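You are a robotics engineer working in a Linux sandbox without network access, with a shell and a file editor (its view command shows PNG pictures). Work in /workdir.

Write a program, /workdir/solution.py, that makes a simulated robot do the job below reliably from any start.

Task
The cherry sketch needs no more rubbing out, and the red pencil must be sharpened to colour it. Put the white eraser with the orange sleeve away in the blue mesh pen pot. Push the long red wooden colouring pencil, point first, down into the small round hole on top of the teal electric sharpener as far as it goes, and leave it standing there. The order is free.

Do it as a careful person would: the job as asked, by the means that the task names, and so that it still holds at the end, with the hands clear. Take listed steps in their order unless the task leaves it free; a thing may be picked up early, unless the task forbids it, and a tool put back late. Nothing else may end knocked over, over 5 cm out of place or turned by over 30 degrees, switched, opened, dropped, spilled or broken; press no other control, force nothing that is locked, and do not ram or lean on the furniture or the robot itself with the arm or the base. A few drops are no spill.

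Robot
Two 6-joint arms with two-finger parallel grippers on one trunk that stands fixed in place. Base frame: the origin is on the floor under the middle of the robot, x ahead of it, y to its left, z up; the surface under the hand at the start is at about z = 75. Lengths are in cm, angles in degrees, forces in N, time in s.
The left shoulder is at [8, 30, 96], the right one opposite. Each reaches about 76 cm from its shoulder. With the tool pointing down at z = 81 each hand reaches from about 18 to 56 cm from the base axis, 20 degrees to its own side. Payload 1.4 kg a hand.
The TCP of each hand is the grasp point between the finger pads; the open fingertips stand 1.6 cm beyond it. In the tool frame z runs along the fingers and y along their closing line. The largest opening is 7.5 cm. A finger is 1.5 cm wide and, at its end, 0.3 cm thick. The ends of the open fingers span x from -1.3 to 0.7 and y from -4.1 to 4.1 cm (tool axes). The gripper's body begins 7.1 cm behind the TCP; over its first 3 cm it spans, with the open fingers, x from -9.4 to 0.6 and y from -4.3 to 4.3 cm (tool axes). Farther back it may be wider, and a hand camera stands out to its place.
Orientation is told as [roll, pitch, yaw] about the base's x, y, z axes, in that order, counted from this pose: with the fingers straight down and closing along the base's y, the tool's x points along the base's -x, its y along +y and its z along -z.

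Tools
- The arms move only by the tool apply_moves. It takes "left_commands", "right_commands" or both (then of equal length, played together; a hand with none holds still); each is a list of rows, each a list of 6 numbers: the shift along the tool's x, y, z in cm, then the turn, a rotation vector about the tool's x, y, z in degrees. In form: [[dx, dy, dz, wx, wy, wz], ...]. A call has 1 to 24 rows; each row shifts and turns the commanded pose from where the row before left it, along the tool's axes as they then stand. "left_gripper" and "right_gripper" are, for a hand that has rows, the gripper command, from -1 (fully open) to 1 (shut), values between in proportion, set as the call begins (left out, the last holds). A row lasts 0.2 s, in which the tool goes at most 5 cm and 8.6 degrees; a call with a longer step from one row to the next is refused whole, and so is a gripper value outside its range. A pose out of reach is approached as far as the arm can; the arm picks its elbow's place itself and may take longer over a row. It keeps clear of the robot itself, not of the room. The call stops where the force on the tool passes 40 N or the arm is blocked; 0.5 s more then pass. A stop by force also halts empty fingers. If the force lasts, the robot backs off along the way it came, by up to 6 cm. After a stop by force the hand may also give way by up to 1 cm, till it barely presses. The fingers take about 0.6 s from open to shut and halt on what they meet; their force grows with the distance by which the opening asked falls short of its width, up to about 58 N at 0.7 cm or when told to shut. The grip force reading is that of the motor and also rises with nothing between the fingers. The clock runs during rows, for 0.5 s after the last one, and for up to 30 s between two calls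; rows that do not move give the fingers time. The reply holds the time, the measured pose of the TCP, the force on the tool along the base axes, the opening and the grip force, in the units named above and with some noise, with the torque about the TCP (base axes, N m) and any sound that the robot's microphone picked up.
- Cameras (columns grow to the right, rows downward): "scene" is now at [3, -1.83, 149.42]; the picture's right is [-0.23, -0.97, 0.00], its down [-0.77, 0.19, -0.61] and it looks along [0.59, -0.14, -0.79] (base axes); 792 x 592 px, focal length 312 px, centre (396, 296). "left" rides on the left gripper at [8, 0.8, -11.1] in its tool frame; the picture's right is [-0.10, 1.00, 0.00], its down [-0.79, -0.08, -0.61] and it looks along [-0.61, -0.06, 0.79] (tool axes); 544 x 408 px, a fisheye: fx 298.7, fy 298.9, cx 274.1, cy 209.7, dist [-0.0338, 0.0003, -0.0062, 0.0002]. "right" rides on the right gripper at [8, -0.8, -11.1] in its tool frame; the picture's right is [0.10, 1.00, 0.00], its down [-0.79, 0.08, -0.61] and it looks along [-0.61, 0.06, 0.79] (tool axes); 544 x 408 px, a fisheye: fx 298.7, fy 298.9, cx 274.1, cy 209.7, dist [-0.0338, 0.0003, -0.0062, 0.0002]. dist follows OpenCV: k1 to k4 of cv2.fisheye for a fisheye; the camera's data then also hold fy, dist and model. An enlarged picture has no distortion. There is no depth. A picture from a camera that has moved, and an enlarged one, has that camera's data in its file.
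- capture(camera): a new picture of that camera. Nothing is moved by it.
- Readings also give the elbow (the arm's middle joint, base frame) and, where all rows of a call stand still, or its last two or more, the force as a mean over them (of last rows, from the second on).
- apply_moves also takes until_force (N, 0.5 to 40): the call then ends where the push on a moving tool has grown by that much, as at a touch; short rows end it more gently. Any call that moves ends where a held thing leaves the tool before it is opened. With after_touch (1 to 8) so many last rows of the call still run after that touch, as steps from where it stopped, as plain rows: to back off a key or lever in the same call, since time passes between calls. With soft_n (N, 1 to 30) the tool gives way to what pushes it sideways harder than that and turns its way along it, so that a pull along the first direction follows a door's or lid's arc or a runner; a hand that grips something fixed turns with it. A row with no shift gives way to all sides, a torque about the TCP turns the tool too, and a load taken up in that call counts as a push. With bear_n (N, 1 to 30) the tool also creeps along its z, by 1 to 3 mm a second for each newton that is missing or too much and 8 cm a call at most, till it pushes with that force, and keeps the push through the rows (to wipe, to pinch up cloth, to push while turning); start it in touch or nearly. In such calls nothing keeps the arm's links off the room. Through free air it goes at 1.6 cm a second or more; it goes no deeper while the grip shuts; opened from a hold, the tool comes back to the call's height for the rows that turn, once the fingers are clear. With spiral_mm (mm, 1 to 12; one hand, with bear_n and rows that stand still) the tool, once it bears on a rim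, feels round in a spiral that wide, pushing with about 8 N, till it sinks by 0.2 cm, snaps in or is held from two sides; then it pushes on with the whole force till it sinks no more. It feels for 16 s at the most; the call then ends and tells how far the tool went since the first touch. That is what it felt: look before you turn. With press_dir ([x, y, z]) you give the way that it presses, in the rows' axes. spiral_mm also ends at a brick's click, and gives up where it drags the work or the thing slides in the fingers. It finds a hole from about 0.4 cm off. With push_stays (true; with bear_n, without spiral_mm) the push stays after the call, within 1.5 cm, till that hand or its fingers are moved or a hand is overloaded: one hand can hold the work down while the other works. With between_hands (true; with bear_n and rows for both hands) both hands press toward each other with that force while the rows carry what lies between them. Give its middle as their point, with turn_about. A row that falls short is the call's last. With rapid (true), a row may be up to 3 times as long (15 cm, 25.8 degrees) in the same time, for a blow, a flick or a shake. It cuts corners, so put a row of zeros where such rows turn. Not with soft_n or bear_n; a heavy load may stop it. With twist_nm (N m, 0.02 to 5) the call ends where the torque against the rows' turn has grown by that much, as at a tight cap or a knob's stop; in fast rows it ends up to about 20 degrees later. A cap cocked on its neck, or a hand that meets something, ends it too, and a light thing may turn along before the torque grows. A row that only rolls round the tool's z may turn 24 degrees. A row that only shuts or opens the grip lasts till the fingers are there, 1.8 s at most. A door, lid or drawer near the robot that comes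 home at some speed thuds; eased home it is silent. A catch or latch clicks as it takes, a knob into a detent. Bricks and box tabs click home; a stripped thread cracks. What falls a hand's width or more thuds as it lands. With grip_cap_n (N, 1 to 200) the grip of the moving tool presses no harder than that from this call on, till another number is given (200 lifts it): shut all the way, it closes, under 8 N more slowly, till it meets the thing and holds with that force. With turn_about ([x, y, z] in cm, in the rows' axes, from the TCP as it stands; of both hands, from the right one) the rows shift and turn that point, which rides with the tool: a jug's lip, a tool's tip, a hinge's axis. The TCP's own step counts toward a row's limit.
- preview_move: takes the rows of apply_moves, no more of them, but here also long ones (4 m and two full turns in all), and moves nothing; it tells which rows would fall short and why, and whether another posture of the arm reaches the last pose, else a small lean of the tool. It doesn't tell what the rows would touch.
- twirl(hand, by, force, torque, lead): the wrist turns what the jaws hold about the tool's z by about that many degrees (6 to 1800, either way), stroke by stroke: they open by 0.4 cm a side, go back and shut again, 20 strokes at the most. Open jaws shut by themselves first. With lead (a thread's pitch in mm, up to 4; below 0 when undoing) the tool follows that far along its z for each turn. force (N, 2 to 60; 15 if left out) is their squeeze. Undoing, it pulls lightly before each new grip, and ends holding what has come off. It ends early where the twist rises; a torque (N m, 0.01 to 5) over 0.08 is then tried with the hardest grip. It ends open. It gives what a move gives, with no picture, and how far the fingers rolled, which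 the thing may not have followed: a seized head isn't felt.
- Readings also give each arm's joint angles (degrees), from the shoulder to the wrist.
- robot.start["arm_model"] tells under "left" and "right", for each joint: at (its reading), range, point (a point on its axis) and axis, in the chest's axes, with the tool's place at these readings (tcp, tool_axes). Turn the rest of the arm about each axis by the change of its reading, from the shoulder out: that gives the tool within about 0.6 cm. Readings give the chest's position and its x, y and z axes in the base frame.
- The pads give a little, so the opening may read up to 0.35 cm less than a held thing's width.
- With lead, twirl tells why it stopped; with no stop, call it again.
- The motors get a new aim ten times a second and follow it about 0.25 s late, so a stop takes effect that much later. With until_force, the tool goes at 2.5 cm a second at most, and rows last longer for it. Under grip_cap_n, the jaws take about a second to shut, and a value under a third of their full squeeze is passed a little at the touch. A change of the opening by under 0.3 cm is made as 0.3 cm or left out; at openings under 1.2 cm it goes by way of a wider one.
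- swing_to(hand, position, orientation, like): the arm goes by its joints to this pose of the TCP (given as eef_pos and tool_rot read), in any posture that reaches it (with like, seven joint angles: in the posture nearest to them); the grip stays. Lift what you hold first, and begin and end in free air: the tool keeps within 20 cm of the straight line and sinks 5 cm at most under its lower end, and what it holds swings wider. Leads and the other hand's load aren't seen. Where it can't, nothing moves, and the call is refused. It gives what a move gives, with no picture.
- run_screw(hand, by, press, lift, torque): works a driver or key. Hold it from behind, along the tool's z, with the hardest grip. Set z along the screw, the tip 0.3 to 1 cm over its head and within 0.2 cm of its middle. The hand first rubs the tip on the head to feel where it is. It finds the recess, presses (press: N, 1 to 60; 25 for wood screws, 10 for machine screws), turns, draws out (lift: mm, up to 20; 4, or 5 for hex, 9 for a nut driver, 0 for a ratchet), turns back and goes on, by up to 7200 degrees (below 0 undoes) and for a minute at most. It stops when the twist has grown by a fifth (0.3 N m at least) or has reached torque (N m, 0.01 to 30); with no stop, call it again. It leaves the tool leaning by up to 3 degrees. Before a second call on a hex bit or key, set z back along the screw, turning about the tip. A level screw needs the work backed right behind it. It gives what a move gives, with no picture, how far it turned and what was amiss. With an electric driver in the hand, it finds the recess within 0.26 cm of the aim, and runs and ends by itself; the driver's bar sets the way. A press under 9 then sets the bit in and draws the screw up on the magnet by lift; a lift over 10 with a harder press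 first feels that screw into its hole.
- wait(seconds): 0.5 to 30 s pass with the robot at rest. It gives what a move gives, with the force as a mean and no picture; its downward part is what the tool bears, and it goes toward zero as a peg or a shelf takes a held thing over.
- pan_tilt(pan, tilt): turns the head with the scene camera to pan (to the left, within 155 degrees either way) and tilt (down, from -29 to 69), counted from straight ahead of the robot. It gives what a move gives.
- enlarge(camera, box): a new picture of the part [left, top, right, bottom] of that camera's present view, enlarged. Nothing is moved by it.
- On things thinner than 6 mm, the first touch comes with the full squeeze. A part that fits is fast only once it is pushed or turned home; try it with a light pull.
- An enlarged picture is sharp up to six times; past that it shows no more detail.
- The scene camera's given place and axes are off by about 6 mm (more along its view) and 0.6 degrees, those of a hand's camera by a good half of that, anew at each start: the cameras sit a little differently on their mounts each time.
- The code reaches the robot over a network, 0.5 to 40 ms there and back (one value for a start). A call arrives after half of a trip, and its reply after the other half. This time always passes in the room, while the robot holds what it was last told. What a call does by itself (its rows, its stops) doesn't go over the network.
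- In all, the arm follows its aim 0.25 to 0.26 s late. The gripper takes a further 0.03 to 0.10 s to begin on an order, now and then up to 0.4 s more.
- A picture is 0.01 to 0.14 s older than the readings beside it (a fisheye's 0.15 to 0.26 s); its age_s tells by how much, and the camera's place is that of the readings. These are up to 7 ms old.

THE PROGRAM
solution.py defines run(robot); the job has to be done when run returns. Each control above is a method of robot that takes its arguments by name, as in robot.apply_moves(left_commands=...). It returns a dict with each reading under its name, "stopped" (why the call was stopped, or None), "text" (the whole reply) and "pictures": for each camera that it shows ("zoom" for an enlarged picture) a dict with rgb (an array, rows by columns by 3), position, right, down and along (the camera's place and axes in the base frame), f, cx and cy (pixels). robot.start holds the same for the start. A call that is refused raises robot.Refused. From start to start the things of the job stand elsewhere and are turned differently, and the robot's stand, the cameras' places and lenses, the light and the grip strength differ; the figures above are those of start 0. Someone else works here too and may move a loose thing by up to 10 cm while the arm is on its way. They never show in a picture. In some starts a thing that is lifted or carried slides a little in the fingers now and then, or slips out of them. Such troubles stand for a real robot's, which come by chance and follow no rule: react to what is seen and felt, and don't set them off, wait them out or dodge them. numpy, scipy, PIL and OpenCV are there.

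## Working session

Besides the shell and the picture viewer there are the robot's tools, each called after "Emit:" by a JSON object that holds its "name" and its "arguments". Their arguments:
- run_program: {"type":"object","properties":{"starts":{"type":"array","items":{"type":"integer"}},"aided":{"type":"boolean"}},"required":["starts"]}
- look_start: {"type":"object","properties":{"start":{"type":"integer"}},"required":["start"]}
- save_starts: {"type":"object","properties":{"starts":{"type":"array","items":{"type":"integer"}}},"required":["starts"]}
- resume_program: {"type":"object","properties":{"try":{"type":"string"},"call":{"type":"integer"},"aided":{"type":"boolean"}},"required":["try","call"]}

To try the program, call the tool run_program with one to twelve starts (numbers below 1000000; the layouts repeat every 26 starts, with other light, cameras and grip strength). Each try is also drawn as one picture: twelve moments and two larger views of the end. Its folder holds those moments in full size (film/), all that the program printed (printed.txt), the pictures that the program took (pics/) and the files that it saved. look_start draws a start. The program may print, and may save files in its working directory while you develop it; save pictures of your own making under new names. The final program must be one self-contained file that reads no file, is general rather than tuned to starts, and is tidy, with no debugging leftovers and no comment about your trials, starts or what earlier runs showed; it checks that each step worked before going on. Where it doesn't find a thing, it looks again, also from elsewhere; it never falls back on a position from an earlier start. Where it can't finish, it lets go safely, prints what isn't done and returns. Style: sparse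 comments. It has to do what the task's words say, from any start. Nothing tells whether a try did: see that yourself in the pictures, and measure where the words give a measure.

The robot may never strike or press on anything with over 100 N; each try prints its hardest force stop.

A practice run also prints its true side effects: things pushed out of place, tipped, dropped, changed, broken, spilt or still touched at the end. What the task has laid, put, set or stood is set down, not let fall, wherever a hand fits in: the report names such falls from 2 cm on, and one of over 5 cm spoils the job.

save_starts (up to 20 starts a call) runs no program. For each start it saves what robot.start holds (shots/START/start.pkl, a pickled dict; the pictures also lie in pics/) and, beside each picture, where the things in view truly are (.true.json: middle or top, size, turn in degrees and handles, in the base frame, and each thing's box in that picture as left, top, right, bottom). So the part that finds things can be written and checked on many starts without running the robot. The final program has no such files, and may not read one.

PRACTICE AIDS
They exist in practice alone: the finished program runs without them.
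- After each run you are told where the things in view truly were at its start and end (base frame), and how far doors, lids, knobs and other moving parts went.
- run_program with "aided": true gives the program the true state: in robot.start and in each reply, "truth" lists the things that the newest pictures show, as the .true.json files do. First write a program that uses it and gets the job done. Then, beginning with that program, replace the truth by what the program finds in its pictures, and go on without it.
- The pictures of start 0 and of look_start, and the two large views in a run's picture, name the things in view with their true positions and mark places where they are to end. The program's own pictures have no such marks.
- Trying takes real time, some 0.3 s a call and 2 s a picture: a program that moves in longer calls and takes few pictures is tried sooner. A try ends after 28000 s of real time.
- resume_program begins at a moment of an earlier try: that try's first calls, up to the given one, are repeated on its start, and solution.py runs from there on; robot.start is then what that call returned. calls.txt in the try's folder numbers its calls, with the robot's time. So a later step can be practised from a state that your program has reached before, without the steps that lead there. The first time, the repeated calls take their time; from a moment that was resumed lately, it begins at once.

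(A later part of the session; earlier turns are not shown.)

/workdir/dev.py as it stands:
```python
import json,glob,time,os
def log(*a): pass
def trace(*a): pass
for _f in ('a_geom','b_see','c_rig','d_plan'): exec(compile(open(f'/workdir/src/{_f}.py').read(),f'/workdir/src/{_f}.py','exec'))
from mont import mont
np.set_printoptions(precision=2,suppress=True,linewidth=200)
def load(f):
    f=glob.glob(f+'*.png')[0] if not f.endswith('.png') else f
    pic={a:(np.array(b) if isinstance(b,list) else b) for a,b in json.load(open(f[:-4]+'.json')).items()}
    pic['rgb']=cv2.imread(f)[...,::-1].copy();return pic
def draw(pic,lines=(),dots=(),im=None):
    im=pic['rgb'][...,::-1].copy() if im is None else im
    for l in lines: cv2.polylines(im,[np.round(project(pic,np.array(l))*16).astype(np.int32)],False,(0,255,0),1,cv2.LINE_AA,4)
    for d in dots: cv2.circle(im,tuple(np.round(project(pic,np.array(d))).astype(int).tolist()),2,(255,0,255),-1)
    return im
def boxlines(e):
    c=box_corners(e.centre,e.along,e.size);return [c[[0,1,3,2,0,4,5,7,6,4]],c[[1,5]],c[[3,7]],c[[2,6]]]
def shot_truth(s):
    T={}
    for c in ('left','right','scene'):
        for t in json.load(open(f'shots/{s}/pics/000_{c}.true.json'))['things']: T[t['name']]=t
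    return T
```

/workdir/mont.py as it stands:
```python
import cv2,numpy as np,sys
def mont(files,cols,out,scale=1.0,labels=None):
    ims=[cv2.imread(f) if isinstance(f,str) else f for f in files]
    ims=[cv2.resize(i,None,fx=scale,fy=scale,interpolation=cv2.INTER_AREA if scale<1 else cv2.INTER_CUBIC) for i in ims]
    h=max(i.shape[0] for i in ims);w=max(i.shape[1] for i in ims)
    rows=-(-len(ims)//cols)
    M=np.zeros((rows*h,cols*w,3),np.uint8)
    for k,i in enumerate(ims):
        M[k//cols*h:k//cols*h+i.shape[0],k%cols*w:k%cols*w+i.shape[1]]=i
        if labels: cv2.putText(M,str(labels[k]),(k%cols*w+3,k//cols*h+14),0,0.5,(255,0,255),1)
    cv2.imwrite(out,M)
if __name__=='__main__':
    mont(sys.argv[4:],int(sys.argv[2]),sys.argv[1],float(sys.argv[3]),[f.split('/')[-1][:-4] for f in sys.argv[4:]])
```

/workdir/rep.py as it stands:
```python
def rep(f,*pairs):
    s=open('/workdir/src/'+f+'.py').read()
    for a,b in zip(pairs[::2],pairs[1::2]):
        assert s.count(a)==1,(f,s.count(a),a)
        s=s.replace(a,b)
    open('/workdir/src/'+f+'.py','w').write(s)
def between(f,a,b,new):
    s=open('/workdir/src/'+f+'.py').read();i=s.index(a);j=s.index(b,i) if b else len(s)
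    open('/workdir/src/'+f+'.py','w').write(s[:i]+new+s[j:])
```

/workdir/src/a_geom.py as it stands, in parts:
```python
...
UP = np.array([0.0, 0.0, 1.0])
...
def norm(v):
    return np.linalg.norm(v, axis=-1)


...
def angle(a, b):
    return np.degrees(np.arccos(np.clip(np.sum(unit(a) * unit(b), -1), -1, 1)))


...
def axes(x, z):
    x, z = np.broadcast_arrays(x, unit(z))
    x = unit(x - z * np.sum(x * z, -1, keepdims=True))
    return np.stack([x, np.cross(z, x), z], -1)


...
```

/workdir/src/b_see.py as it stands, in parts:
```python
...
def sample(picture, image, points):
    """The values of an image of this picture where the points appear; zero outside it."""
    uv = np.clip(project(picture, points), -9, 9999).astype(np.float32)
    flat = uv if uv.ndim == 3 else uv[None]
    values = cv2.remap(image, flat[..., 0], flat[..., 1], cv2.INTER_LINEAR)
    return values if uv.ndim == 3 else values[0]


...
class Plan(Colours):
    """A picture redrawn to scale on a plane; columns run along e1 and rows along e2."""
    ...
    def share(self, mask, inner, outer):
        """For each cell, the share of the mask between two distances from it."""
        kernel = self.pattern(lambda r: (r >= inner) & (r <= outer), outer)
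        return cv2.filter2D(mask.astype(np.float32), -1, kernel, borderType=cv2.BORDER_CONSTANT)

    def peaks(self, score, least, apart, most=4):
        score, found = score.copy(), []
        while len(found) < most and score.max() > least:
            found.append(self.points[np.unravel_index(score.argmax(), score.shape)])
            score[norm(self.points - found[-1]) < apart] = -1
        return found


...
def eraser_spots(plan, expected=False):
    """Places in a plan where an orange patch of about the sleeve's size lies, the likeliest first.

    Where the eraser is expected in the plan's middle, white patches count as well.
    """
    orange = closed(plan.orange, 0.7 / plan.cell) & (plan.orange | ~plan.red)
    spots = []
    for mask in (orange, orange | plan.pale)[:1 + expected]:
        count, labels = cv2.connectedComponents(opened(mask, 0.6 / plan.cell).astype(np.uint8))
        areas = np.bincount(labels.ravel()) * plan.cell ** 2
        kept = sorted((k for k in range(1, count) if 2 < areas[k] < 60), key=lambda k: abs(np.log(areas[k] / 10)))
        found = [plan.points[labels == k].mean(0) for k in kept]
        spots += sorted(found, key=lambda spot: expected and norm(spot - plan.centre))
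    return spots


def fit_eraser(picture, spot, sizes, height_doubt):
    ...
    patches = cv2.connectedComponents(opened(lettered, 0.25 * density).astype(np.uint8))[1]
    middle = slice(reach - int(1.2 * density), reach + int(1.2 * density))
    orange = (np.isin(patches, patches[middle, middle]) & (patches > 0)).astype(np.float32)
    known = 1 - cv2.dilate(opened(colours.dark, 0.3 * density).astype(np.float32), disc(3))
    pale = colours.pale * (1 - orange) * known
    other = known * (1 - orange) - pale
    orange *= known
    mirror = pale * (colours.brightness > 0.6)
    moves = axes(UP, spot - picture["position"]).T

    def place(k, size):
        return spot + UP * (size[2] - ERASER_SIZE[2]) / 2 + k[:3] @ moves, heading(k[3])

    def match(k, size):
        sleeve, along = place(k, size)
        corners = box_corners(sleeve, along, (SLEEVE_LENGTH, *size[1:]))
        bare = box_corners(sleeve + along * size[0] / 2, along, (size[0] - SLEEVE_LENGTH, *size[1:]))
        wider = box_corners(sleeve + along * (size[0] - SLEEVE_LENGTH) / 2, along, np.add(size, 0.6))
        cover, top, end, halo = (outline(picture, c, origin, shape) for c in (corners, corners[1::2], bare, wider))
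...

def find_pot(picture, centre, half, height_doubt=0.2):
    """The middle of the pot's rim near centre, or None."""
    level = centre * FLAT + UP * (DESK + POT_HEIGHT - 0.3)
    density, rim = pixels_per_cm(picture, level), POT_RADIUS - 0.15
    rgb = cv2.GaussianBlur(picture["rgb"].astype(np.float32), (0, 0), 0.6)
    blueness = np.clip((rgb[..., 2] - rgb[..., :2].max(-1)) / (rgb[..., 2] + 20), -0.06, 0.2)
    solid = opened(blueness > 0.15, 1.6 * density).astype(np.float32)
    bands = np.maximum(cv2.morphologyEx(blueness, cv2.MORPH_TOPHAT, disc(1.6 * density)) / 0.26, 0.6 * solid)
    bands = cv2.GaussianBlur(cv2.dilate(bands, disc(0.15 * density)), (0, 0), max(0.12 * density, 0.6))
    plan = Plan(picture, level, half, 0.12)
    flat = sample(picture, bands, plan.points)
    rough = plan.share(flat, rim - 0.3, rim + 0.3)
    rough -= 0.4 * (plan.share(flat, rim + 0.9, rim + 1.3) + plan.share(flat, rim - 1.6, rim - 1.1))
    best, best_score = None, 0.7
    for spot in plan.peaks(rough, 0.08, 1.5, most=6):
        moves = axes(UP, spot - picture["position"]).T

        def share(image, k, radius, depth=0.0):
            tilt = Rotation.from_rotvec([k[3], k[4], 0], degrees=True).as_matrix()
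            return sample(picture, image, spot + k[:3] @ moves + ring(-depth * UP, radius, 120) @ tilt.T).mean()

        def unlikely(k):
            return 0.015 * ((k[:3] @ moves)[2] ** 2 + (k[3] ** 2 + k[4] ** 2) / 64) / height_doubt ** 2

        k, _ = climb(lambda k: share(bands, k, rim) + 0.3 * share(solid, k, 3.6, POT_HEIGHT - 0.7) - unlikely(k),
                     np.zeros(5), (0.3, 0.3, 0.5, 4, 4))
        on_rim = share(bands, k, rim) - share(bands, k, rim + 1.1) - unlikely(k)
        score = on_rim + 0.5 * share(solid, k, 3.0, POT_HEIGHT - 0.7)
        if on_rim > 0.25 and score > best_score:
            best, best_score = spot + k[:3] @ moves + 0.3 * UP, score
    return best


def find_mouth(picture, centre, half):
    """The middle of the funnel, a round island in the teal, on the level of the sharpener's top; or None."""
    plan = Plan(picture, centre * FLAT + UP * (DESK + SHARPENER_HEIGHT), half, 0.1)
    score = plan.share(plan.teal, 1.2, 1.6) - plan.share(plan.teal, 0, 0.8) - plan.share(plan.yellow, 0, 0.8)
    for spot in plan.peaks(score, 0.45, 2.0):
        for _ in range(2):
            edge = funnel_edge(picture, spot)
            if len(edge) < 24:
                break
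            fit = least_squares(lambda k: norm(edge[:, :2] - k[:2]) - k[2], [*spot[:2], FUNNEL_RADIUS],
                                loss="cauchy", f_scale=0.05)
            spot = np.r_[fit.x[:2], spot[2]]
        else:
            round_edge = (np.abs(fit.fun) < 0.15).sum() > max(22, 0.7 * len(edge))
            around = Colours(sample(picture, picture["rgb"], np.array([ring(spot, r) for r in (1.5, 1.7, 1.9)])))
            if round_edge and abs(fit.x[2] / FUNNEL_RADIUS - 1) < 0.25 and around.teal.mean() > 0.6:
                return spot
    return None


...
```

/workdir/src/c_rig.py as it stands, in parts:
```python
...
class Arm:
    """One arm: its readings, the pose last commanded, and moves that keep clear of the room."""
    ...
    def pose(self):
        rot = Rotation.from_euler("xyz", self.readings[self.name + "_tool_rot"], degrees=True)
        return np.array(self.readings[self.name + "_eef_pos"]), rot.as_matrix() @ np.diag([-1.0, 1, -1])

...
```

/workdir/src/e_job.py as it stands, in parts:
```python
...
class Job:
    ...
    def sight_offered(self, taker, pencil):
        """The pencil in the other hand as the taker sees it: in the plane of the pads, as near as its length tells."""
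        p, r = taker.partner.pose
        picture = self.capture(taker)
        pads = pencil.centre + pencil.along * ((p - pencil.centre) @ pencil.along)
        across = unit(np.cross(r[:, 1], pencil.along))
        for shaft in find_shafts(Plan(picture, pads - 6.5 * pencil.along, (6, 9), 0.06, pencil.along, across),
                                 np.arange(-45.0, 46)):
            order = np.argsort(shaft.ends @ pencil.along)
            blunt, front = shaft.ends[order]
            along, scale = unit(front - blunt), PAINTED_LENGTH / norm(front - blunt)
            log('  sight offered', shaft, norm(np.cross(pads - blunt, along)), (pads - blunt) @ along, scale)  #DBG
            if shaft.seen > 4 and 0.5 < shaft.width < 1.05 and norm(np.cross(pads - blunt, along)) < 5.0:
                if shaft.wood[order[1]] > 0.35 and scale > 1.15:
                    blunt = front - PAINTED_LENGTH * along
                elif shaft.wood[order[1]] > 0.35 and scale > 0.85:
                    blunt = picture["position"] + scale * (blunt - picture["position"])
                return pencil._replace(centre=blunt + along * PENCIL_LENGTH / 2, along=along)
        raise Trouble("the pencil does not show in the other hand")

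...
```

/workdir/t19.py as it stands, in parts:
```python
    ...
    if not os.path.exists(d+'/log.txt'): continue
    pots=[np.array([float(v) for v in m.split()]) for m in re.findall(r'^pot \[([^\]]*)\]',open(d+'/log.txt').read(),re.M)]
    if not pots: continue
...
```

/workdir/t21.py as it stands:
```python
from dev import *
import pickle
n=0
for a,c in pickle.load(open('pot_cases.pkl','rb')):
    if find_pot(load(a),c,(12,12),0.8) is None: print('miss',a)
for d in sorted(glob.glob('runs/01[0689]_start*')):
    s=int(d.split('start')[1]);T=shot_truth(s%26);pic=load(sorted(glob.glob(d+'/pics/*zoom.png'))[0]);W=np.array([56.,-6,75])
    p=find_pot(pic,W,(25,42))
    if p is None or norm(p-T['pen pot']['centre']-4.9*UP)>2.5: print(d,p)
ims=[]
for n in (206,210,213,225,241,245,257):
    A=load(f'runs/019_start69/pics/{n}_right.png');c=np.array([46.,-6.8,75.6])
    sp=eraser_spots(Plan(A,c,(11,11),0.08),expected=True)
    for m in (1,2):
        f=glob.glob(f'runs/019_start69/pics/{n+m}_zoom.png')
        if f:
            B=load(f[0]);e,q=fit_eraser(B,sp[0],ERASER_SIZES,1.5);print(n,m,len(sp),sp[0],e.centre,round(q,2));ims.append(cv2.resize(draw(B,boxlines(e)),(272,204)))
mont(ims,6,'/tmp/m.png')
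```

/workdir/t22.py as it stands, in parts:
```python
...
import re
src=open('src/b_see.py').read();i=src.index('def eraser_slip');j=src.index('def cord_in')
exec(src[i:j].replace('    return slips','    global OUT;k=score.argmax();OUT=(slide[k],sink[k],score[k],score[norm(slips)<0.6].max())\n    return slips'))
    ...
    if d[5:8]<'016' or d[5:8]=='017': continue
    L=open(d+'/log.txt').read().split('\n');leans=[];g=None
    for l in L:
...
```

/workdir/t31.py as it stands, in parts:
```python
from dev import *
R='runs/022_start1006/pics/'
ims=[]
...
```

View /workdir/m.png

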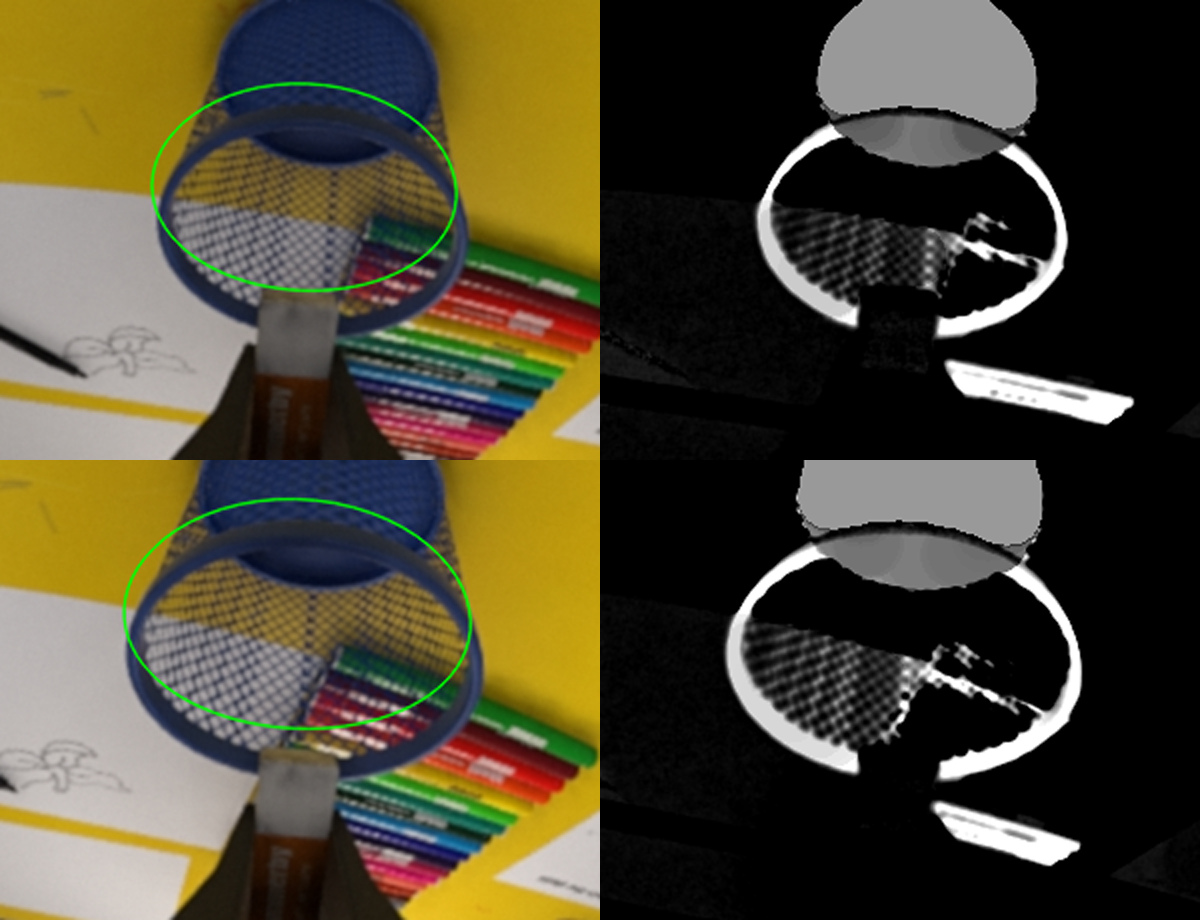

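```bash
cd /workdir && cat > t32.py <<'E'
from dev import *
import inspect
src=open('src/b_see.py').read();i=src.index('def find_pot');j=src.index('def find_mouth')
exec(src[i:j].replace("        if on_rim > 0.25","        print('  ',spot,k,round(share(bands,k,rim),2),round(share(bands,k,rim+1.1),2),round(unlikely(k),2),round(on_rim,2),round(score,2))\n        if on_rim > 0.25"))
R='runs/022_start1006/pics/'
for n,c in (('047',[60.3,-25.55,84.96]),('050',[61.86,-24.65,85.2]),('099',[58.16,-24.19,84.84])):
    pic=load(R+n);print(n,find_pot(pic,np.array(c),(12,12),0.8))
E
python3 t32.py
```

```text
   [ 66.3  -18.95  84.5 ] [ 0.09 -0.04 -0.56  1.75  0.75] 0.5 0.23 0.0 0.27 0.27
   [ 61.86 -24.59  84.5 ] [ 0.    0.37 -1.09  3.    4.  ] 0.44 0.12 0.02 0.3 0.67
   [ 65.1  -17.99  84.5 ] [ 0.45  1.22 -0.25  1.75  0.  ] 0.5 0.2 0.01 0.29 0.29
   [ 64.5  -23.03  84.5 ] [ 0.    0.   -0.5   2.75  0.  ] 0.32 0.22 0.0 0.1 0.25
   [ 72.3  -17.75  84.5 ] [-0.77 -0.45  0.75  0.   16.75] 0.74 0.45 0.13 0.17 0.17
   [ 67.38 -16.79  84.5 ] [ 0.86  2.25  2.91  4.5  20.75] 0.96 0.58 0.17 0.21 0.21
047 None
   [ 65.58 -17.93  84.5 ] [ 0.17  0.28  1.    2.75 -2.75] 0.5 0.15 0.01 0.34 0.34
   [ 62.1  -24.17  84.5 ] [ 0.3   0.26 -0.28 -0.25  9.  ] 0.54 0.15 0.03 0.36 0.57
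   [ 60.66 -23.69  84.5 ] [-0.02  0.39 -0.94 -2.75 -6.5 ] 0.57 0.19 0.03 0.36 0.54
   [ 64.38 -22.01  84.5 ] [-0.15  0.36 -0.38  5.    1.  ] 0.35 0.24 0.01 0.09 0.22
   [ 72.06 -18.29  84.5 ] [-0.66 -0.86  1.25 -3.   15.75] 0.55 0.33 0.12 0.11 0.11
   [ 59.46 -25.13  84.5 ] [ 0.54 -0.09 -1.44  0.25  5.25] 0.56 0.26 0.05 0.25 0.47
050 None
   [ 59.72 -25.15  84.5 ] [ 0.45 -0.02 -1.22  2.   -4.  ] 0.63 0.1 0.04 0.49 0.94
   [ 62.   -24.43  84.5 ] [ 0.24  0.06 -0.31 -4.   12.  ] 0.37 0.13 0.06 0.18 0.68
   [ 53.72 -20.59  84.5 ] [ 0.    0.    0.53 -3.25 -4.75] 0.17 0.1 0.02 0.06 0.1
   [ 55.04 -31.03  84.5 ] [-0.13 -0.15  0.03 -1.25  1.25] 0.18 0.13 0.0 0.05 0.05
   [ 67.28 -29.11  84.5 ] [-0.52  0.36 -0.88  0.    8.25] 0.17 0.06 0.02 0.09 0.21
   [ 61.04 -25.87  84.5 ] [-0.34 -0.58 -1.03  1.5  -4.  ] 0.42 0.16 0.01 0.26 0.71
099 [ 59.07 -25.24  85.92]
```

```bash
cd /workdir && cp src/b_see.py /tmp/b_see_old.py && python3 - <<'E'
from rep import *
between('b_see',"    plan = Plan(picture, level, half, 0.12)\n    flat","        moves = axes(UP, spot - picture[\"position\"]).T\n\n        def share(image","""    spots = []
    for rise in np.array([0, 1.8, 3.6, -1.8] if height_doubt > 0.5 else [0]) * height_doubt:
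        plan = Plan(picture, level + rise * UP, half, 0.12)
        flat = sample(picture, bands, plan.points)
        rough = plan.share(flat, rim - 0.3, rim + 0.3)
        rough -= 0.4 * (plan.share(flat, rim + 0.9, rim + 1.3) + plan.share(flat, rim - 1.6, rim - 1.1))
        spots += plan.peaks(rough, 0.08, 1.5, most=2 if rise else 6)
    best, best_score = None, 0.7
    for spot in spots:
""")
rep('b_see',"""            return 0.015 * ((k[:3] @ moves)[2] ** 2 + (k[3] ** 2 + k[4] ** 2) / 64) / height_doubt ** 2
""","""            return 0.015 * ((spot + k[:3] @ moves - level)[2] ** 2 + (k[3] ** 2 + k[4] ** 2) / 64) / height_doubt ** 2
""")
E
time python3 t32.py
```

```text
   [ 66.3  -18.95  84.5 ] [ 0.09 -0.04 -0.56  1.75  0.75] 0.5 0.23 0.0 0.27 0.27
   [ 61.86 -24.59  84.5 ] [ 0.    0.37 -1.09  3.    4.  ] 0.44 0.12 0.02 0.3 0.67
   [ 65.1  -17.99  84.5 ] [ 0.45  1.22 -0.25  1.75  0.  ] 0.5 0.2 0.01 0.29 0.29
   [ 64.5  -23.03  84.5 ] [ 0.    0.   -0.5   2.75  0.  ] 0.32 0.22 0.0 0.1 0.25
   [ 72.3  -17.75  84.5 ] [-0.77 -0.45  0.75  0.   16.75] 0.74 0.45 0.13 0.17 0.17
   [ 67.38 -16.79  84.5 ] [ 0.86  2.25  2.91  4.5  20.75] 0.96 0.58 0.17 0.21 0.21
   [ 59.1  -25.07  85.94] [-0.13  0.04  0.28  2.75 -4.  ] 0.72 0.1 0.04 0.57 0.95
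   [ 63.78 -19.31  85.94] [0.07 0.54 1.94 3.   1.  ] 0.51 0.22 0.01 0.28 0.28
   [ 61.02 -19.55  87.38] [0.02 1.54 4.56 2.5  1.25] 0.51 0.22 0.02 0.27 0.27
   [ 56.94 -24.83  87.38] [ 0.11  0.62  2.94  2.25 -7.5 ] 0.7 0.1 0.05 0.54 0.88
   [ 68.34 -18.47  83.06] [ 0.54  0.   -1.5   7.25  0.25] 0.54 0.22 0.02 0.3 0.3
   [ 64.62 -24.47  83.06] [ 0.17  0.07 -2.69  0.   14.  ] 0.58 0.19 0.07 0.31 0.72
047 [ 59.24 -25.09  85.96]
   [ 65.58 -17.93  84.5 ] [ 0.17  0.28  1.    2.75 -2.75] 0.5 0.15 0.01 0.34 0.34
   [ 62.1  -24.17  84.5 ] [ 0.3   0.26 -0.28 -0.25  9.  ] 0.54 0.15 0.03 0.36 0.57
   [ 60.66 -23.69  84.5 ] [-0.02  0.39 -0.94 -2.75 -6.5 ] 0.57 0.19 0.03 0.36 0.54
   [ 64.38 -22.01  84.5 ] [-0.15  0.36 -0.38  5.    1.  ] 0.35 0.24 0.01 0.09 0.22
   [ 72.06 -18.29  84.5 ] [-0.66 -0.86  1.25 -3.   15.75] 0.55 0.33 0.12 0.11 0.11
   [ 59.46 -25.13  84.5 ] [ 0.54 -0.09 -1.44  0.25  5.25] 0.56 0.26 0.05 0.25 0.47
   [ 58.98 -25.13  85.94] [-0.11  0.    0.12  2.5  -2.75] 0.74 0.1 0.04 0.6 0.78
   [ 62.94 -18.77  85.94] [-0.04  0.45  1.38  0.    0.  ] 0.46 0.17 0.02 0.28 0.28
   [ 60.06 -19.49  87.38] [-0.17  1.57  4.38 -1.   -1.  ] 0.46 0.15 0.02 0.3 0.3
   [ 56.7  -25.73  87.38] [ 0.26 -0.04  2.84  2.   -2.25] 0.74 0.11 0.04 0.59 0.77
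   [ 68.1  -17.21  83.06] [ 0.34 -0.22 -1.5   3.25 -3.  ] 0.51 0.15 0.01 0.34 0.34
   [ 65.1  -23.57  83.06] [ 0.19 -0.02 -1.31 -2.    8.5 ] 0.59 0.2 0.04 0.36 0.63
050 [ 59.01 -25.12  86.07]
   [ 59.72 -25.15  84.5 ] [ 0.45 -0.02 -1.22  2.   -4.  ] 0.63 0.1 0.04 0.49 0.94
   [ 62.   -24.43  84.5 ] [ 0.24  0.06 -0.31 -4.   12.  ] 0.37 0.13 0.06 0.18 0.68
   [ 53.72 -20.59  84.5 ] [ 0.    0.    0.53 -3.25 -4.75] 0.17 0.1 0.02 0.06 0.1
   [ 55.04 -31.03  84.5 ] [-0.13 -0.15  0.03 -1.25  1.25] 0.18 0.13 0.0 0.05 0.05
   [ 67.28 -29.11  84.5 ] [-0.52  0.36 -0.88  0.    8.25] 0.17 0.06 0.02 0.09 0.21
   [ 61.04 -25.87  84.5 ] [-0.34 -0.58 -1.03  1.5  -4.  ] 0.42 0.16 0.01 0.26 0.71
   [ 58.76 -25.27  85.94] [-0.04  0.02  0.41  2.   -4.  ] 0.63 0.1 0.04 0.49 0.94
   [ 52.4  -21.19  85.94] [-0.26  0.69  1.84  0.5   1.  ] 0.18 0.11 0.0 0.07 0.07
   [ 56.84 -25.03  87.38] [-0.07  0.64  2.62  1.25 -3.25] 0.63 0.1 0.04 0.49 0.95
   [ 56.12 -26.35  87.38] [ 0.64 -0.83  3.47  1.75 -4.  ] 0.63 0.1 0.04 0.49 0.94
   [ 61.88 -23.59  83.06] [ 0.    0.58 -2.41  2.25 -2.25] 0.36 0.28 0.0 0.08 0.53
   [ 62.   -25.87  83.06] [ 0.19 -0.51 -2.12  2.   -4.25] 0.41 0.24 0.01 0.16 0.61
099 [ 58.95 -25.23  86.01]
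real	0m4.452s
user	0m4.455s
sys	0m0.104s
```

```bash
cd /workdir && cat > t33.py <<'E'
from dev import *
import re
new=find_pot
src=open('/tmp/b_see_old.py').read();i=src.index('def find_pot');j=src.index('def find_mouth');exec(src[i:j]);old=find_pot
n=0
for d in sorted(glob.glob('runs/02[012]_start*')+glob.glob('runs/019_start*')):
    L=open(d+'/log.txt').read()
    ps=[np.array(list(map(float,m.split()))) for m in re.findall(r'^pot \[([^\]]*)\]',L,re.M)]
    tp=[np.array(list(map(float,m.split()))) for m in re.findall(r'^TRUE pen pot \[([^\]]*)\]',L,re.M)][-1]
    for f in sorted(glob.glob(d+'/pics/*_right.png')+glob.glob(d+'/pics/*_left.png')):
        if '/000_' in f: continue
        pic=load(f);v=tp+4.9*UP-pic['position']
        if norm(v)<20 and angle(v,pic['along'])<30 and 92<pic['position'][2]<102:
            a,b=old(pic,tp,(12,12),0.8),new(pic,tp,(12,12),0.8);n+=1
            if a is None or b is None or norm(a-b)>0.4: print(f[5:],None if a is None else a-tp-4.9*UP,None if b is None else b-tp-4.9*UP)
print(n)
E
time python3 t33.py; python3 t21.py | head -5
```

```text
022_start1006/pics/047_right.png [1.18 0.7  0.78] [0.59 0.33 1.03]
022_start1006/pics/050_right.png None [0.22 0.28 1.28]
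022_start1025/pics/049_right.png [ 0.14 -0.31 -1.17] [-0.16 -0.43 -0.92]
54
206 1 3 [44.87 -7.65 75.6 ] [44.83 -7.56 73.56] 0.91
210 1 4 [45.53 -7.65 75.6 ] [45.66 -7.4  73.52] 0.91
213 1 4 [45.85 -7.57 75.6 ] [46.11 -7.26 73.6 ] 0.9
225 1 5 [46.12 -7.19 75.6 ] [46.37 -6.79 73.89] 0.93
241 1 4 [45.49 -7.63 75.6 ] [45.61 -7.36 73.52] 0.91
real	1m15.833s
user	1m14.321s
sys	0m0.660s
```

```bash
cd /workdir && python3 - <<'E'
from rep import *
rep('e_job',"if shaft.seen > 4 and 0.5 < shaft.width < 1.05 and norm(np.cross(pads","if shaft.seen > 4 and 0.4 < shaft.width < 1.05 and norm(np.cross(pads")
E
cat > t34.py <<'E'
import glob,re,numpy as np
for d in sorted(glob.glob('runs/0[12]*_start*')):
    try: L=open(d+'/log.txt').read().split('\n')
    except: continue
    last=None
    for l in L:
        m=re.match(r'\s+mv (.) ([\d.]+) .* w ([\d.]+) .*inhand \[([^\]]*)\]',l)
        if m:
            v=np.array(list(map(float,m[4].split())))
            if last and last[0]==m[1] and float(m[2])-last[2]<25 and abs(float(m[3])-last[3])<0.5 and np.linalg.norm(v-last[1])>1.3: print(d[5:],m[1],m[2],m[3],last[1],v)
            last=(m[1],v,float(m[2]),float(m[3]))
        if 'lost what' in l: print(d,l)
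E
python3 t34.py | tail -40; cat runs/*/printed.txt | sort | uniq -c | sort -rn | grep -i 'starting over' | head -30
```

```text
010_start41 r 103.80 0.67 [ 0.58 -0.88  0.8 ] [ 0.67  0.13 -0.51]
010_start44 r 123.30 1.76 [0.99 0.7  0.53] [-1.72 -0.74  0.64]
010_start44 r 275.60 1.76 [-0.31 -0.81  0.65] [1.41 0.91 0.33]
010_start44 r 444.20 0.66 [-0.02 -1.95  1.54] [ 1.04 -1.37  0.94]
010_start44 l 483.60 0.62 [0.51 0.   0.28] [-1.46  0.27 -0.28]
010_start44 r 556.60 0.62 [ 0.95 -1.39  0.08] [ 2.76 -1.86  0.54]
010_start46 r 115.00 0.68 [ 0.21 -1.07  0.84] [0.99 0.01 0.69]
010_start46 l 300.80 0.62 [-1.01 -0.63 -0.25] [ 0.16 -0.08  0.19]
016_start43 r 202.00 0.68 [-0.36  1.59 -0.87] [-2.55  1.39 -1.14]
016_start44 r 75.70 1.76 [ 0.23 -1.17  0.55] [ 1.32 -0.42  0.26]
016_start44 r 153.30 0.59 [ 0.03 -1.81  1.66] [ 0.84 -1.    0.93]
016_start49 r 96.90 0.44 [ 0.68 -0.62  0.4 ] [ 7.43 -9.    4.17]
016_start49 r 112.60 0.44 [ 7.43 -9.    4.17] [-7.08 -3.76  9.59]
018_start69 r 132.90 0.61 [-0.58  1.35 -0.78] [-2.75  1.4  -1.08]
019_start69 r 63.70 4.45 [-0.66  0.94 -2.5 ] [-1.24  0.42 -0.41]
019_start69 r 373.90 0.68 [-0.25  1.37 -1.06] [-2.43  1.39 -1.33]
020_start53 r 122.50 0.69 [ 0.33 -1.85  1.49] [1.12 0.04 0.5 ]
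020_start60 r 88.30 0.68 [ 0.76 -1.03  0.49] [ 1.13  0.18 -0.32]
020_start63 r 106.00 0.68 [-0.28  1.12 -0.24] [-1.28  0.59  0.67]
020_start72 r 54.00 1.77 [ 0.88 -0.06 -0.6 ] [ 1.97  0.28 -1.88]
020_start72 r 56.90 1.77 [ 1.97  0.28 -1.88] [ 1.03  0.29 -0.65]
020_start72 r 131.50 1.77 [0.52 0.22 0.28] [ 3.47 -0.55 -0.7 ]
020_start72 r 138.90 1.77 [ 3.42 -0.55 -0.67] [0.61 0.06 0.18]
020_start72 r 146.10 1.77 [0.59 0.06 0.18] [ 3.48 -0.53 -0.74]
020_start72 r 275.50 0.68 [ 0.24 -1.22  0.82] [0.79 0.05 0.63]
021_start67 r 116.80 0.68 [ 0.93 -0.82  0.65] [ 0.83  0.15 -0.57]
022_start1006 r 72.10 1.77 [ 0.84 -0.08  1.11] [-1.56 -0.21  0.58]
022_start1006 r 205.90 0.66 [ 0.04 -1.98  1.33] [ 1.8  -1.39  1.19]
022_start1006 r 225.70 0.65 [ 1.8  -1.39  1.19] [ 0.15 -1.94  1.23]
022_start1015 r 139.20 0.59 [ 0.45 -1.75  1.44] [ 1.51 -0.41  0.67]
022_start1022 r 97.60 0.67 [ 0.93 -0.99  0.44] [ 1.22  0.17 -0.41]
     23 Starting over: the eraser is no longer where it was
     12 Starting over: the pencil is no longer where it was
     11 Starting over: the pencil is out of reach
     10 Starting over: the pen pot or the sharpener has been moved
      5 Starting over: the pencil may have been moved
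      4 Starting over: the pen pot is no longer where it was
      2 Starting over: the pencil does not show over the sharpener
      2 Starting over: the hand met the pen pot
      2 Starting over: the eraser may have been moved
      1 Starting over: the pencil has turned too far in the fingers
      1 Starting over: the pencil had first to be pushed clear of the cord
      1 Starting over: the pencil does not show in the other hand
      1 Starting over: the pencil does not go all the way in
      1 Starting over: the hand did not come to rest over the pen pot
      1 Starting over: the fingers missed the eraser
      1 Starting over: the eraser cannot go into the pot as it is held
```

```bash
cd /workdir && cat > src/inject.py <<'E'
_play=Arm.play
_inj={}
def _inject(self,poses,**options):
    if not _inj:
        rng=np.random.default_rng(int(abs(self.robot.start['left_eef_pos'][0]*1000+self.robot.start['right_eef_pos'][1]*77000)))
        _inj.update(rng=rng,eraser=int(rng.integers(1,3)),pencil=int(rng.integers(1,3)))
    if self.held and not options and len(poses)>4:
        k='pencil' if self.held.size[0]>9 else 'eraser'
        _inj[k]-=1
        if _inj[k]==0:
            n=int(_inj['rng'].integers(2,len(poses)-1))
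            _play(self,poses[:n])
            log('TROUBLE injected drop',k,self.pose[0])
            a={self.name+'_commands':[[0.]*6]*3}
            self.robot.apply_moves(**a,**{self.name+'_gripper':float(1-2*(self.width+1.3)/7.5)})
            self.robot.apply_moves(**a,**{self.name+'_gripper':1.0})
            poses=poses[n:]
    return _play(self,poses,**options)
Arm.play=_inject
E
cat src/a_geom.py src/b_see.py src/c_rig.py src/dbg.py src/inject.py src/d_plan.py src/e_job.py > solution.py
```

```text
(no output)
```

Emit:
{"name": "run_program", "arguments": {"starts": [2002,2003,2005,2008,2011,2014,2017,2021], "aided": true}}

```text
start 2002: the program ran to its end; ended at 227 s after 137 calls; force stops 0; side effects: none; picture: runs/023_start2002/film.png
truly, at the start (base frame, cm): eraser middle [42.8, -6.6, 75.6], turned -176.0 degrees; pen pot middle [40.7, -21.3, 79.9], turned 81.0 degrees; blunt colouring pencil middle [48.4, 3.0, 75.4], turned -90.0 degrees; sharpener's mouth top [55.4, 16.0, 83.0], turned 149.0 degrees; electric pencil sharpener middle [54.5, 14.5, 80.9], turned 149.0 degrees; felt pen cap middle [66.1, -20.1, 75.6], turned -3.0 degrees; wine felt pen cap middle [67.5, -20.3, 75.6], turned 87.0 degrees; felt pen cap middle [68.9, -20.2, 75.6], turned -3.0 degrees; felt pen middle [66.4, -14.4, 75.6], turned -3.0 degrees; felt pen cap middle [70.2, -20.1, 75.6], turned -3.0 degrees; wine felt pen middle [67.8, -14.5, 75.6], turned 87.0 degrees; felt pen cap middle [71.8, -20.3, 75.6], turned -3.0 degrees; felt pen middle [69.2, -14.4, 75.6], turned -3.0 degrees; pencil sketch of cherries middle [73.5, 23.5, 75.0], its own corners [[62.5, 30.1, 75.0], [63.5, 15.4, 75.0], [84.5, 16.9, 75.0], [83.5, 31.6, 75.0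]], 100% lying open; lime felt pen cap middle [73.1, -20.4, 75.6], turned -4.0 degrees; felt pen middle [70.6, -14.4, 75.6], turned -3.0 degrees
truly, at the end (base frame, cm): eraser middle [40.9, -20.8, 77.9], turned -94.0 degrees; pen pot middle [40.7, -21.3, 79.9], turned 81.0 degrees; blunt colouring pencil middle [55.8, 15.6, 91.6], turned -56.0 degrees; sharpener's mouth top [55.5, 16.0, 83.0], turned 149.0 degrees; electric pencil sharpener middle [54.5, 14.5, 80.9], turned 149.0 degrees; right table drawer middle [58.7, -70.0, 65.5], slid to 0.0 (shut 0.0, open 32.0); felt pen cap middle [66.1, -20.1, 75.6], turned -3.0 degrees; wine felt pen cap middle [67.5, -20.3, 75.6], turned 87.0 degrees
truly, parts that move: right table drawer slides from 0 (shut) to 320 (open) mm: 0 at the start, 0 to 0 on the way, 0 at the end; left table drawer slides from 0 (shut) to 320 (open) mm: 0 at the start, 0 to 0 on the way, 0 at the end
Starting over: the right hand has lost what it held
Starting over: the right hand has lost what it held
Done.

start 2003: the program ran to its end; ended at 261 s after 188 calls; force stops 0; side effects: none; picture: runs/023_start2003/film.png
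truly, at the start (base frame, cm): eraser middle [56.6, -15.0, 75.6], turned 13.0 degrees; pen pot middle [58.5, -30.5, 79.9], turned 56.0 degrees; blunt colouring pencil middle [53.4, 3.0, 75.4], turned -90.0 degrees; sharpener's mouth top [61.8, 26.9, 83.0], turned 134.0 degrees; electric pencil sharpener middle [60.5, 25.7, 80.9], turned 134.0 degrees; felt pen cap middle [71.1, -20.1, 75.6], turned -3.0 degrees; wine felt pen cap middle [72.5, -20.3, 75.6], turned 87.0 degrees; felt pen cap middle [73.9, -20.2, 75.6], turned -3.0 degrees; felt pen middle [71.4, -14.4, 75.6], turned -3.0 degrees; felt pen cap middle [75.2, -20.1, 75.6], turned -3.0 degrees; wine felt pen middle [72.8, -14.5, 75.6], turned 87.0 degrees; felt pen cap middle [76.8, -20.3, 75.6], turned -3.0 degrees; felt pen middle [74.2, -14.4, 75.6], turned -3.0 degrees; lime felt pen cap middle [78.1, -20.4, 75.6], turned -4.0 degrees; felt pen middle [75.6, -14.4, 75.6], turned -3.0 degrees; pencil sketch of cherries middle [78.5, 23.5, 75.0], its own corners [[67.5, 30.1, 75.0], [68.5, 15.4, 75.0], [89.5, 16.9, 75.0], [88.5, 31.6, 75.0]], 100% lying open
truly, at the end (base frame, cm): eraser middle [58.8, -29.4, 76.0], turned -2.0 degrees; pen pot middle [58.5, -30.5, 79.9], turned 56.0 degrees; blunt colouring pencil middle [61.4, 26.6, 91.6], turned -21.0 degrees; sharpener's mouth top [61.8, 26.9, 83.0], turned 134.0 degrees; electric pencil sharpener middle [60.5, 25.7, 80.9], turned 134.0 degrees
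truly, parts that move: left table drawer slides from 0 (shut) to 320 (open) mm: 0 at the start, 0 to 0 on the way, 0 at the end
Starting over: the eraser may have been moved
Starting over: the right hand has lost what it held
Starting over: the pencil may have been moved
Starting over: the right hand has lost what it held
Starting over: the pencil may have been moved
Done.

start 2005: the program ran to its end; ended at 268 s after 168 calls; force stops 0; side effects: none; picture: runs/023_start2005/film.png
truly, at the start (base frame, cm): eraser middle [58.2, -17.5, 75.6], turned 179.0 degrees; pen pot middle [52.3, -27.9, 79.9], turned -1.0 degrees; blunt colouring pencil middle [48.4, -2.0, 75.4], turned -90.0 degrees; sharpener's mouth top [45.8, 8.4, 83.0], turned -51.0 degrees; electric pencil sharpener middle [47.2, 9.5, 80.9], turned -51.0 degrees; shavings tray middle [44.8, 7.5, 77.7], turned -51.0 degrees; felt pen cap middle [66.1, -25.1, 75.6], turned -3.0 degrees; wine felt pen cap middle [67.5, -25.3, 75.6], turned 87.0 degrees; felt pen middle [66.4, -19.4, 75.6], turned -3.0 degrees; felt pen cap middle [68.9, -25.2, 75.6], turned -3.0 degrees; wine felt pen middle [67.8, -19.5, 75.6], turned 87.0 degrees; felt pen cap middle [70.2, -25.1, 75.6], turned -3.0 degrees; felt pen middle [69.2, -19.4, 75.6], turned -3.0 degrees; felt pen cap middle [71.8, -25.3, 75.6], turned -3.0 degrees; felt pen middle [70.6, -19.4, 75.6], turned -3.0 degrees; lime felt pen cap middle [73.1, -25.4, 75.6], turned -4.0 degrees
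truly, at the end (base frame, cm): eraser middle [51.3, -27.8, 76.0], turned -177.0 degrees; pen pot middle [52.2, -27.8, 79.9], turned 1.0 degrees; blunt colouring pencil middle [45.6, 8.8, 91.6], turned -4.0 degrees; sharpener's mouth top [45.8, 8.4, 83.0], turned -51.0 degrees; electric pencil sharpener middle [47.2, 9.5, 80.9], turned -51.0 degrees; felt pen cap middle [66.1, -25.1, 75.6], turned -3.0 degrees; wine felt pen cap middle [67.5, -25.3, 75.6], turned 87.0 degrees; pencil shaving middle [42.9, 8.4, 76.4], turned -51.0 degrees; felt pen cap middle [68.9, -25.2, 75.6], turned -3.0 degrees; shavings tray middle [44.8, 7.5, 77.7], turned -51.0 degrees; felt pen cap middle [70.2, -25.1, 75.6], turned -3.0 degrees; pencil shaving middle [44.3, 6.5, 76.4], turned 19.0 degrees; felt pen cap middle [71.8, -25.3, 75.6], turned -3.0 degrees; felt pen middle [66.4, -19.4, 75.6], turned -3.0 degrees
truly, parts that move: left table drawer slides from 0 (shut) to 320 (open) mm: 0 at the start, 0 to 0 on the way, 0 at the end
Starting over: the right hand has lost what it held
Starting over: the right hand has lost what it held
Done.

start 2008: the program ran to its end; ended at 186 s after 123 calls; force stops 0; side effects: none; picture: runs/023_start2008/film.png
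truly, at the start (base frame, cm): eraser middle [51.0, -4.4, 75.6], turned 38.0 degrees; pen pot middle [42.8, -16.7, 79.9], turned 101.0 degrees; blunt colouring pencil middle [48.4, 3.0, 75.4], turned -90.0 degrees; sharpener's mouth top [57.4, 17.5, 83.0], turned 102.0 degrees; electric pencil sharpener middle [55.6, 17.1, 80.9], turned 102.0 degrees; felt pen cap middle [66.1, -20.1, 75.6], turned -3.0 degrees; wine felt pen cap middle [67.5, -20.3, 75.6], turned 87.0 degrees; felt pen cap middle [68.9, -20.2, 75.6], turned -3.0 degrees; felt pen middle [66.4, -14.4, 75.6], turned -3.0 degrees; felt pen cap middle [70.2, -20.1, 75.6], turned -3.0 degrees; wine felt pen middle [67.8, -14.5, 75.6], turned 87.0 degrees; felt pen cap middle [71.8, -20.3, 75.6], turned -3.0 degrees; felt pen middle [69.2, -14.4, 75.6], turned -3.0 degrees; lime felt pen cap middle [73.1, -20.4, 75.6], turned -4.0 degrees; pencil sketch of cherries middle [73.5, 23.5, 75.0], its own corners [[62.5, 30.1, 75.0], [63.5, 15.4, 75.0], [84.5, 16.9, 75.0], [83.5, 31.6, 75.0]], 100% lying open; felt pen middle [70.6, -14.4, 75.6], turned -3.0 degrees
truly, at the end (base frame, cm): eraser middle [42.2, -17.0, 76.0], turned 23.0 degrees; pen pot middle [42.8, -16.7, 79.9], turned 101.0 degrees; blunt colouring pencil middle [57.8, 17.1, 91.6], turned -49.0 degrees; sharpener's mouth top [57.4, 17.5, 83.0], turned 102.0 degrees; electric pencil sharpener middle [55.6, 17.1, 80.9], turned 102.0 degrees; felt pen cap middle [66.1, -20.1, 75.6], turned -3.0 degrees; right table drawer middle [58.7, -70.0, 65.5], slid to 0.0 (shut 0.0, open 32.0); wine felt pen cap middle [67.5, -20.3, 75.6], turned 87.0 degrees; felt pen cap middle [68.9, -20.2, 75.6], turned -3.0 degrees
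truly, parts that move: right table drawer slides from 0 (shut) to 320 (open) mm: 0 at the start, 0 to 0 on the way, 0 at the end; left table drawer slides from 0 (shut) to 320 (open) mm: 0 at the start, 0 to 0 on the way, 0 at the end
Done.

start 2011: the program ran to its end; ended at 217 s after 144 calls; force stops 0; side effects: none; picture: runs/023_start2011/film.png
truly, at the start (base frame, cm): eraser middle [62.5, -9.0, 75.6], turned 61.0 degrees; pen pot middle [51.5, -21.0, 79.9], turned -73.0 degrees; blunt colouring pencil middle [53.4, 8.0, 75.4], turned -90.0 degrees; sharpener's mouth top [58.8, 23.4, 83.0], turned 48.0 degrees; electric pencil sharpener middle [57.5, 24.6, 80.9], turned 48.0 degrees; shavings tray middle [59.8, 22.5, 77.7], turned 48.0 degrees; felt pen cap middle [71.1, -15.1, 75.6], turned -3.0 degrees; wine felt pen cap middle [72.5, -15.3, 75.6], turned 87.0 degrees; felt pen cap middle [73.9, -15.2, 75.6], turned -3.0 degrees; felt pen cap middle [75.2, -15.1, 75.6], turned -3.0 degrees; felt pen middle [71.4, -9.4, 75.6], turned -3.0 degrees; pencil sketch of cherries middle [78.5, 28.5, 75.0], its own corners [[67.5, 35.2, 75.0], [68.5, 20.4, 75.0], [89.5, 21.9, 75.0], [88.5, 36.6, 75.0]], 100% lying open; wine felt pen middle [72.8, -9.5, 75.6], turned 87.0 degrees; left table drawer middle [63.7, 5.0, 65.5], slid to 0.0 (shut 0.0, open 32.0); felt pen cap middle [76.8, -15.3, 75.6], turned -3.0 degrees; felt pen middle [74.2, -9.4, 75.6], turned -3.0 degrees
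truly, at the end (base frame, cm): eraser middle [50.7, -21.0, 76.0], turned 4.0 degrees; pen pot middle [51.5, -21.0, 79.9], turned -73.0 degrees; blunt colouring pencil middle [59.4, 23.2, 91.6], turned -30.0 degrees; sharpener's mouth top [58.8, 23.4, 83.0], turned 48.0 degrees; electric pencil sharpener middle [57.5, 24.6, 80.9], turned 48.0 degrees; shavings tray middle [59.8, 22.5, 77.7], turned 48.0 degrees; right table drawer middle [63.7, -65.0, 65.5], slid to 0.0 (shut 0.0, open 32.0)
truly, parts that move: left table drawer slides from 0 (shut) to 320 (open) mm: 0 at the start, 0 to 0 on the way, 0 at the end; right table drawer slides from 0 (shut) to 320 (open) mm: 0 at the start, 0 to 0 on the way, 0 at the end
Starting over: the right hand has lost what it held
Done.

start 2014: the program ran to its end; ended at 269 s after 174 calls; force stops 0; side effects: none; picture: runs/023_start2014/film.png
truly, at the start (base frame, cm): eraser middle [50.3, -17.5, 75.6], turned -98.0 degrees; pen pot middle [50.1, -33.9, 79.9], turned 98.0 degrees; blunt colouring pencil middle [53.4, 3.0, 75.4], turned -90.0 degrees; sharpener's mouth top [59.0, 20.5, 83.0], turned -179.0 degrees; shavings tray middle [58.9, 21.8, 77.7], turned -179.0 degrees; electric pencil sharpener middle [59.0, 18.7, 80.9], turned -179.0 degrees; felt pen cap middle [71.1, -20.1, 75.6], turned -3.0 degrees; wine felt pen cap middle [72.5, -20.3, 75.6], turned 87.0 degrees; felt pen cap middle [73.9, -20.2, 75.6], turned -3.0 degrees; felt pen middle [71.4, -14.4, 75.6], turned -3.0 degrees; felt pen cap middle [75.2, -20.1, 75.6], turned -3.0 degrees; wine felt pen middle [72.8, -14.5, 75.6], turned 87.0 degrees; felt pen cap middle [76.8, -20.3, 75.6], turned -3.0 degrees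; felt pen middle [74.2, -14.4, 75.6], turned -3.0 degrees; lime felt pen cap middle [78.1, -20.4, 75.6], turned -4.0 degrees; pencil sketch of cherries middle [78.5, 23.5, 75.0], its own corners [[67.5, 30.1, 75.0], [68.5, 15.4, 75.0], [89.5, 16.9, 75.0], [88.5, 31.6, 75.0]], 100% lying open
truly, at the end (base frame, cm): eraser middle [50.1, -33.8, 76.0], turned 174.0 degrees; pen pot middle [50.1, -33.9, 79.9], turned 99.0 degrees; blunt colouring pencil middle [59.4, 20.8, 91.6], turned -154.0 degrees; sharpener's mouth top [59.0, 20.4, 83.0], turned -179.0 degrees; electric pencil sharpener middle [59.0, 18.6, 80.9], turned -179.0 degrees
truly, parts that move: left table drawer slides from 0 (shut) to 320 (open) mm: 0 at the start, 0 to 0 on the way, 0 at the end
Starting over: the right hand has lost what it held
Starting over: the right hand has lost what it held
Done.

start 2017: the program ran to its end; ended at 250 s after 170 calls; force stops 0; side effects: none; picture: runs/023_start2017/film.png
truly, at the start (base frame, cm): eraser middle [51.5, -0.1, 75.6], turned -128.0 degrees; pen pot middle [48.1, -27.8, 79.9], turned -82.0 degrees; blunt colouring pencil middle [53.4, 8.0, 75.4], turned -90.0 degrees; sharpener's mouth top [59.0, 28.2, 83.0], turned -22.0 degrees; electric pencil sharpener middle [59.7, 29.9, 80.9], turned -22.0 degrees; shavings tray middle [58.5, 27.0, 77.7], turned -22.0 degrees; felt pen cap middle [71.1, -15.1, 75.6], turned -3.0 degrees; wine felt pen cap middle [72.5, -15.3, 75.6], turned 87.0 degrees; felt pen cap middle [73.9, -15.2, 75.6], turned -3.0 degrees; felt pen cap middle [75.2, -15.1, 75.6], turned -3.0 degrees; felt pen middle [71.4, -9.4, 75.6], turned -3.0 degrees; pencil sketch of cherries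 middle [78.5, 28.5, 75.0], its own corners [[67.5, 35.1, 75.0], [68.5, 20.4, 75.0], [89.5, 21.9, 75.0], [88.5, 36.6, 75.0]], 100% lying open; wine felt pen middle [72.8, -9.5, 75.6], turned 87.0 degrees; felt pen cap middle [76.8, -15.3, 75.6], turned -3.0 degrees; left table drawer middle [63.7, 5.0, 65.5], slid to 0.0 (shut 0.0, open 32.0); felt pen middle [74.2, -9.4, 75.6], turned -3.0 degrees
truly, at the end (base frame, cm): eraser middle [48.2, -28.0, 76.0], turned -17.0 degrees; pen pot middle [48.1, -27.8, 79.9], turned -83.0 degrees; blunt colouring pencil middle [59.4, 28.4, 91.6], turned -79.0 degrees; sharpener's mouth top [59.0, 28.2, 83.0], turned -22.0 degrees; electric pencil sharpener middle [59.7, 29.9, 80.9], turned -22.0 degrees; shavings tray middle [58.5, 27.0, 77.7], turned -22.0 degrees; right table drawer middle [63.7, -65.0, 65.5], slid to 0.0 (shut 0.0, open 32.0)
truly, parts that move: left table drawer slides from 0 (shut) to 320 (open) mm: 0 at the start, 0 to 0 on the way, 0 at the end; right table drawer slides from 0 (shut) to 320 (open) mm: 0 at the start, 0 to 0 on the way, 0 at the end
Starting over: the right hand has lost what it held
Starting over: the right hand has lost what it held
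Done.

start 2021: the program ran to its end; ended at 236 s after 150 calls; force stops 0; side effects: none; picture: runs/023_start2021/film.png
truly, at the start (base frame, cm): eraser middle [47.8, -11.3, 75.6], turned 173.0 degrees; pen pot middle [52.5, -31.3, 79.9], turned 11.0 degrees; blunt colouring pencil middle [48.4, -2.0, 75.4], turned -90.0 degrees; sharpener's mouth top [53.9, 17.1, 83.0], turned 1.0 degrees; electric pencil sharpener middle [53.9, 18.9, 80.9], turned 1.0 degrees; shavings tray middle [54.0, 15.8, 77.7], turned 1.0 degrees; felt pen cap middle [66.1, -25.1, 75.6], turned -3.0 degrees; wine felt pen cap middle [67.5, -25.3, 75.6], turned 87.0 degrees; felt pen middle [66.4, -19.4, 75.6], turned -3.0 degrees; felt pen cap middle [68.9, -25.2, 75.6], turned -3.0 degrees; wine felt pen middle [67.8, -19.5, 75.6], turned 87.0 degrees; felt pen cap middle [70.2, -25.1, 75.6], turned -3.0 degrees; felt pen middle [69.2, -19.4, 75.6], turned -3.0 degrees; felt pen cap middle [71.8, -25.3, 75.6], turned -3.0 degrees; felt pen middle [70.6, -19.4, 75.6], turned -3.0 degrees; lime felt pen cap middle [73.1, -25.4, 75.6], turned -4.0 degrees
truly, at the end (base frame, cm): eraser middle [52.1, -31.1, 76.0], turned -180.0 degrees; pen pot middle [52.4, -31.2, 79.9], turned 11.0 degrees; blunt colouring pencil middle [54.1, 17.1, 91.7], turned -61.0 degrees; sharpener's mouth top [54.0, 17.1, 83.0], turned 1.0 degrees; electric pencil sharpener middle [53.9, 18.9, 80.9], turned 1.0 degrees; shavings tray middle [54.0, 15.8, 77.7], turned 1.0 degrees; felt pen cap middle [66.1, -25.1, 75.6], turned -3.0 degrees; wine felt pen cap middle [67.5, -25.3, 75.6], turned 87.0 degrees; felt pen cap middle [68.9, -25.2, 75.6], turned -3.0 degrees; felt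 pen cap middle [70.2, -25.1, 75.6], turned -3.0 degrees
truly, parts that move: left table drawer slides from 0 (shut) to 320 (open) mm: 0 at the start, 0 to 0 on the way, 0 at the end
Starting over: the right hand has lost what it held
Done.
```

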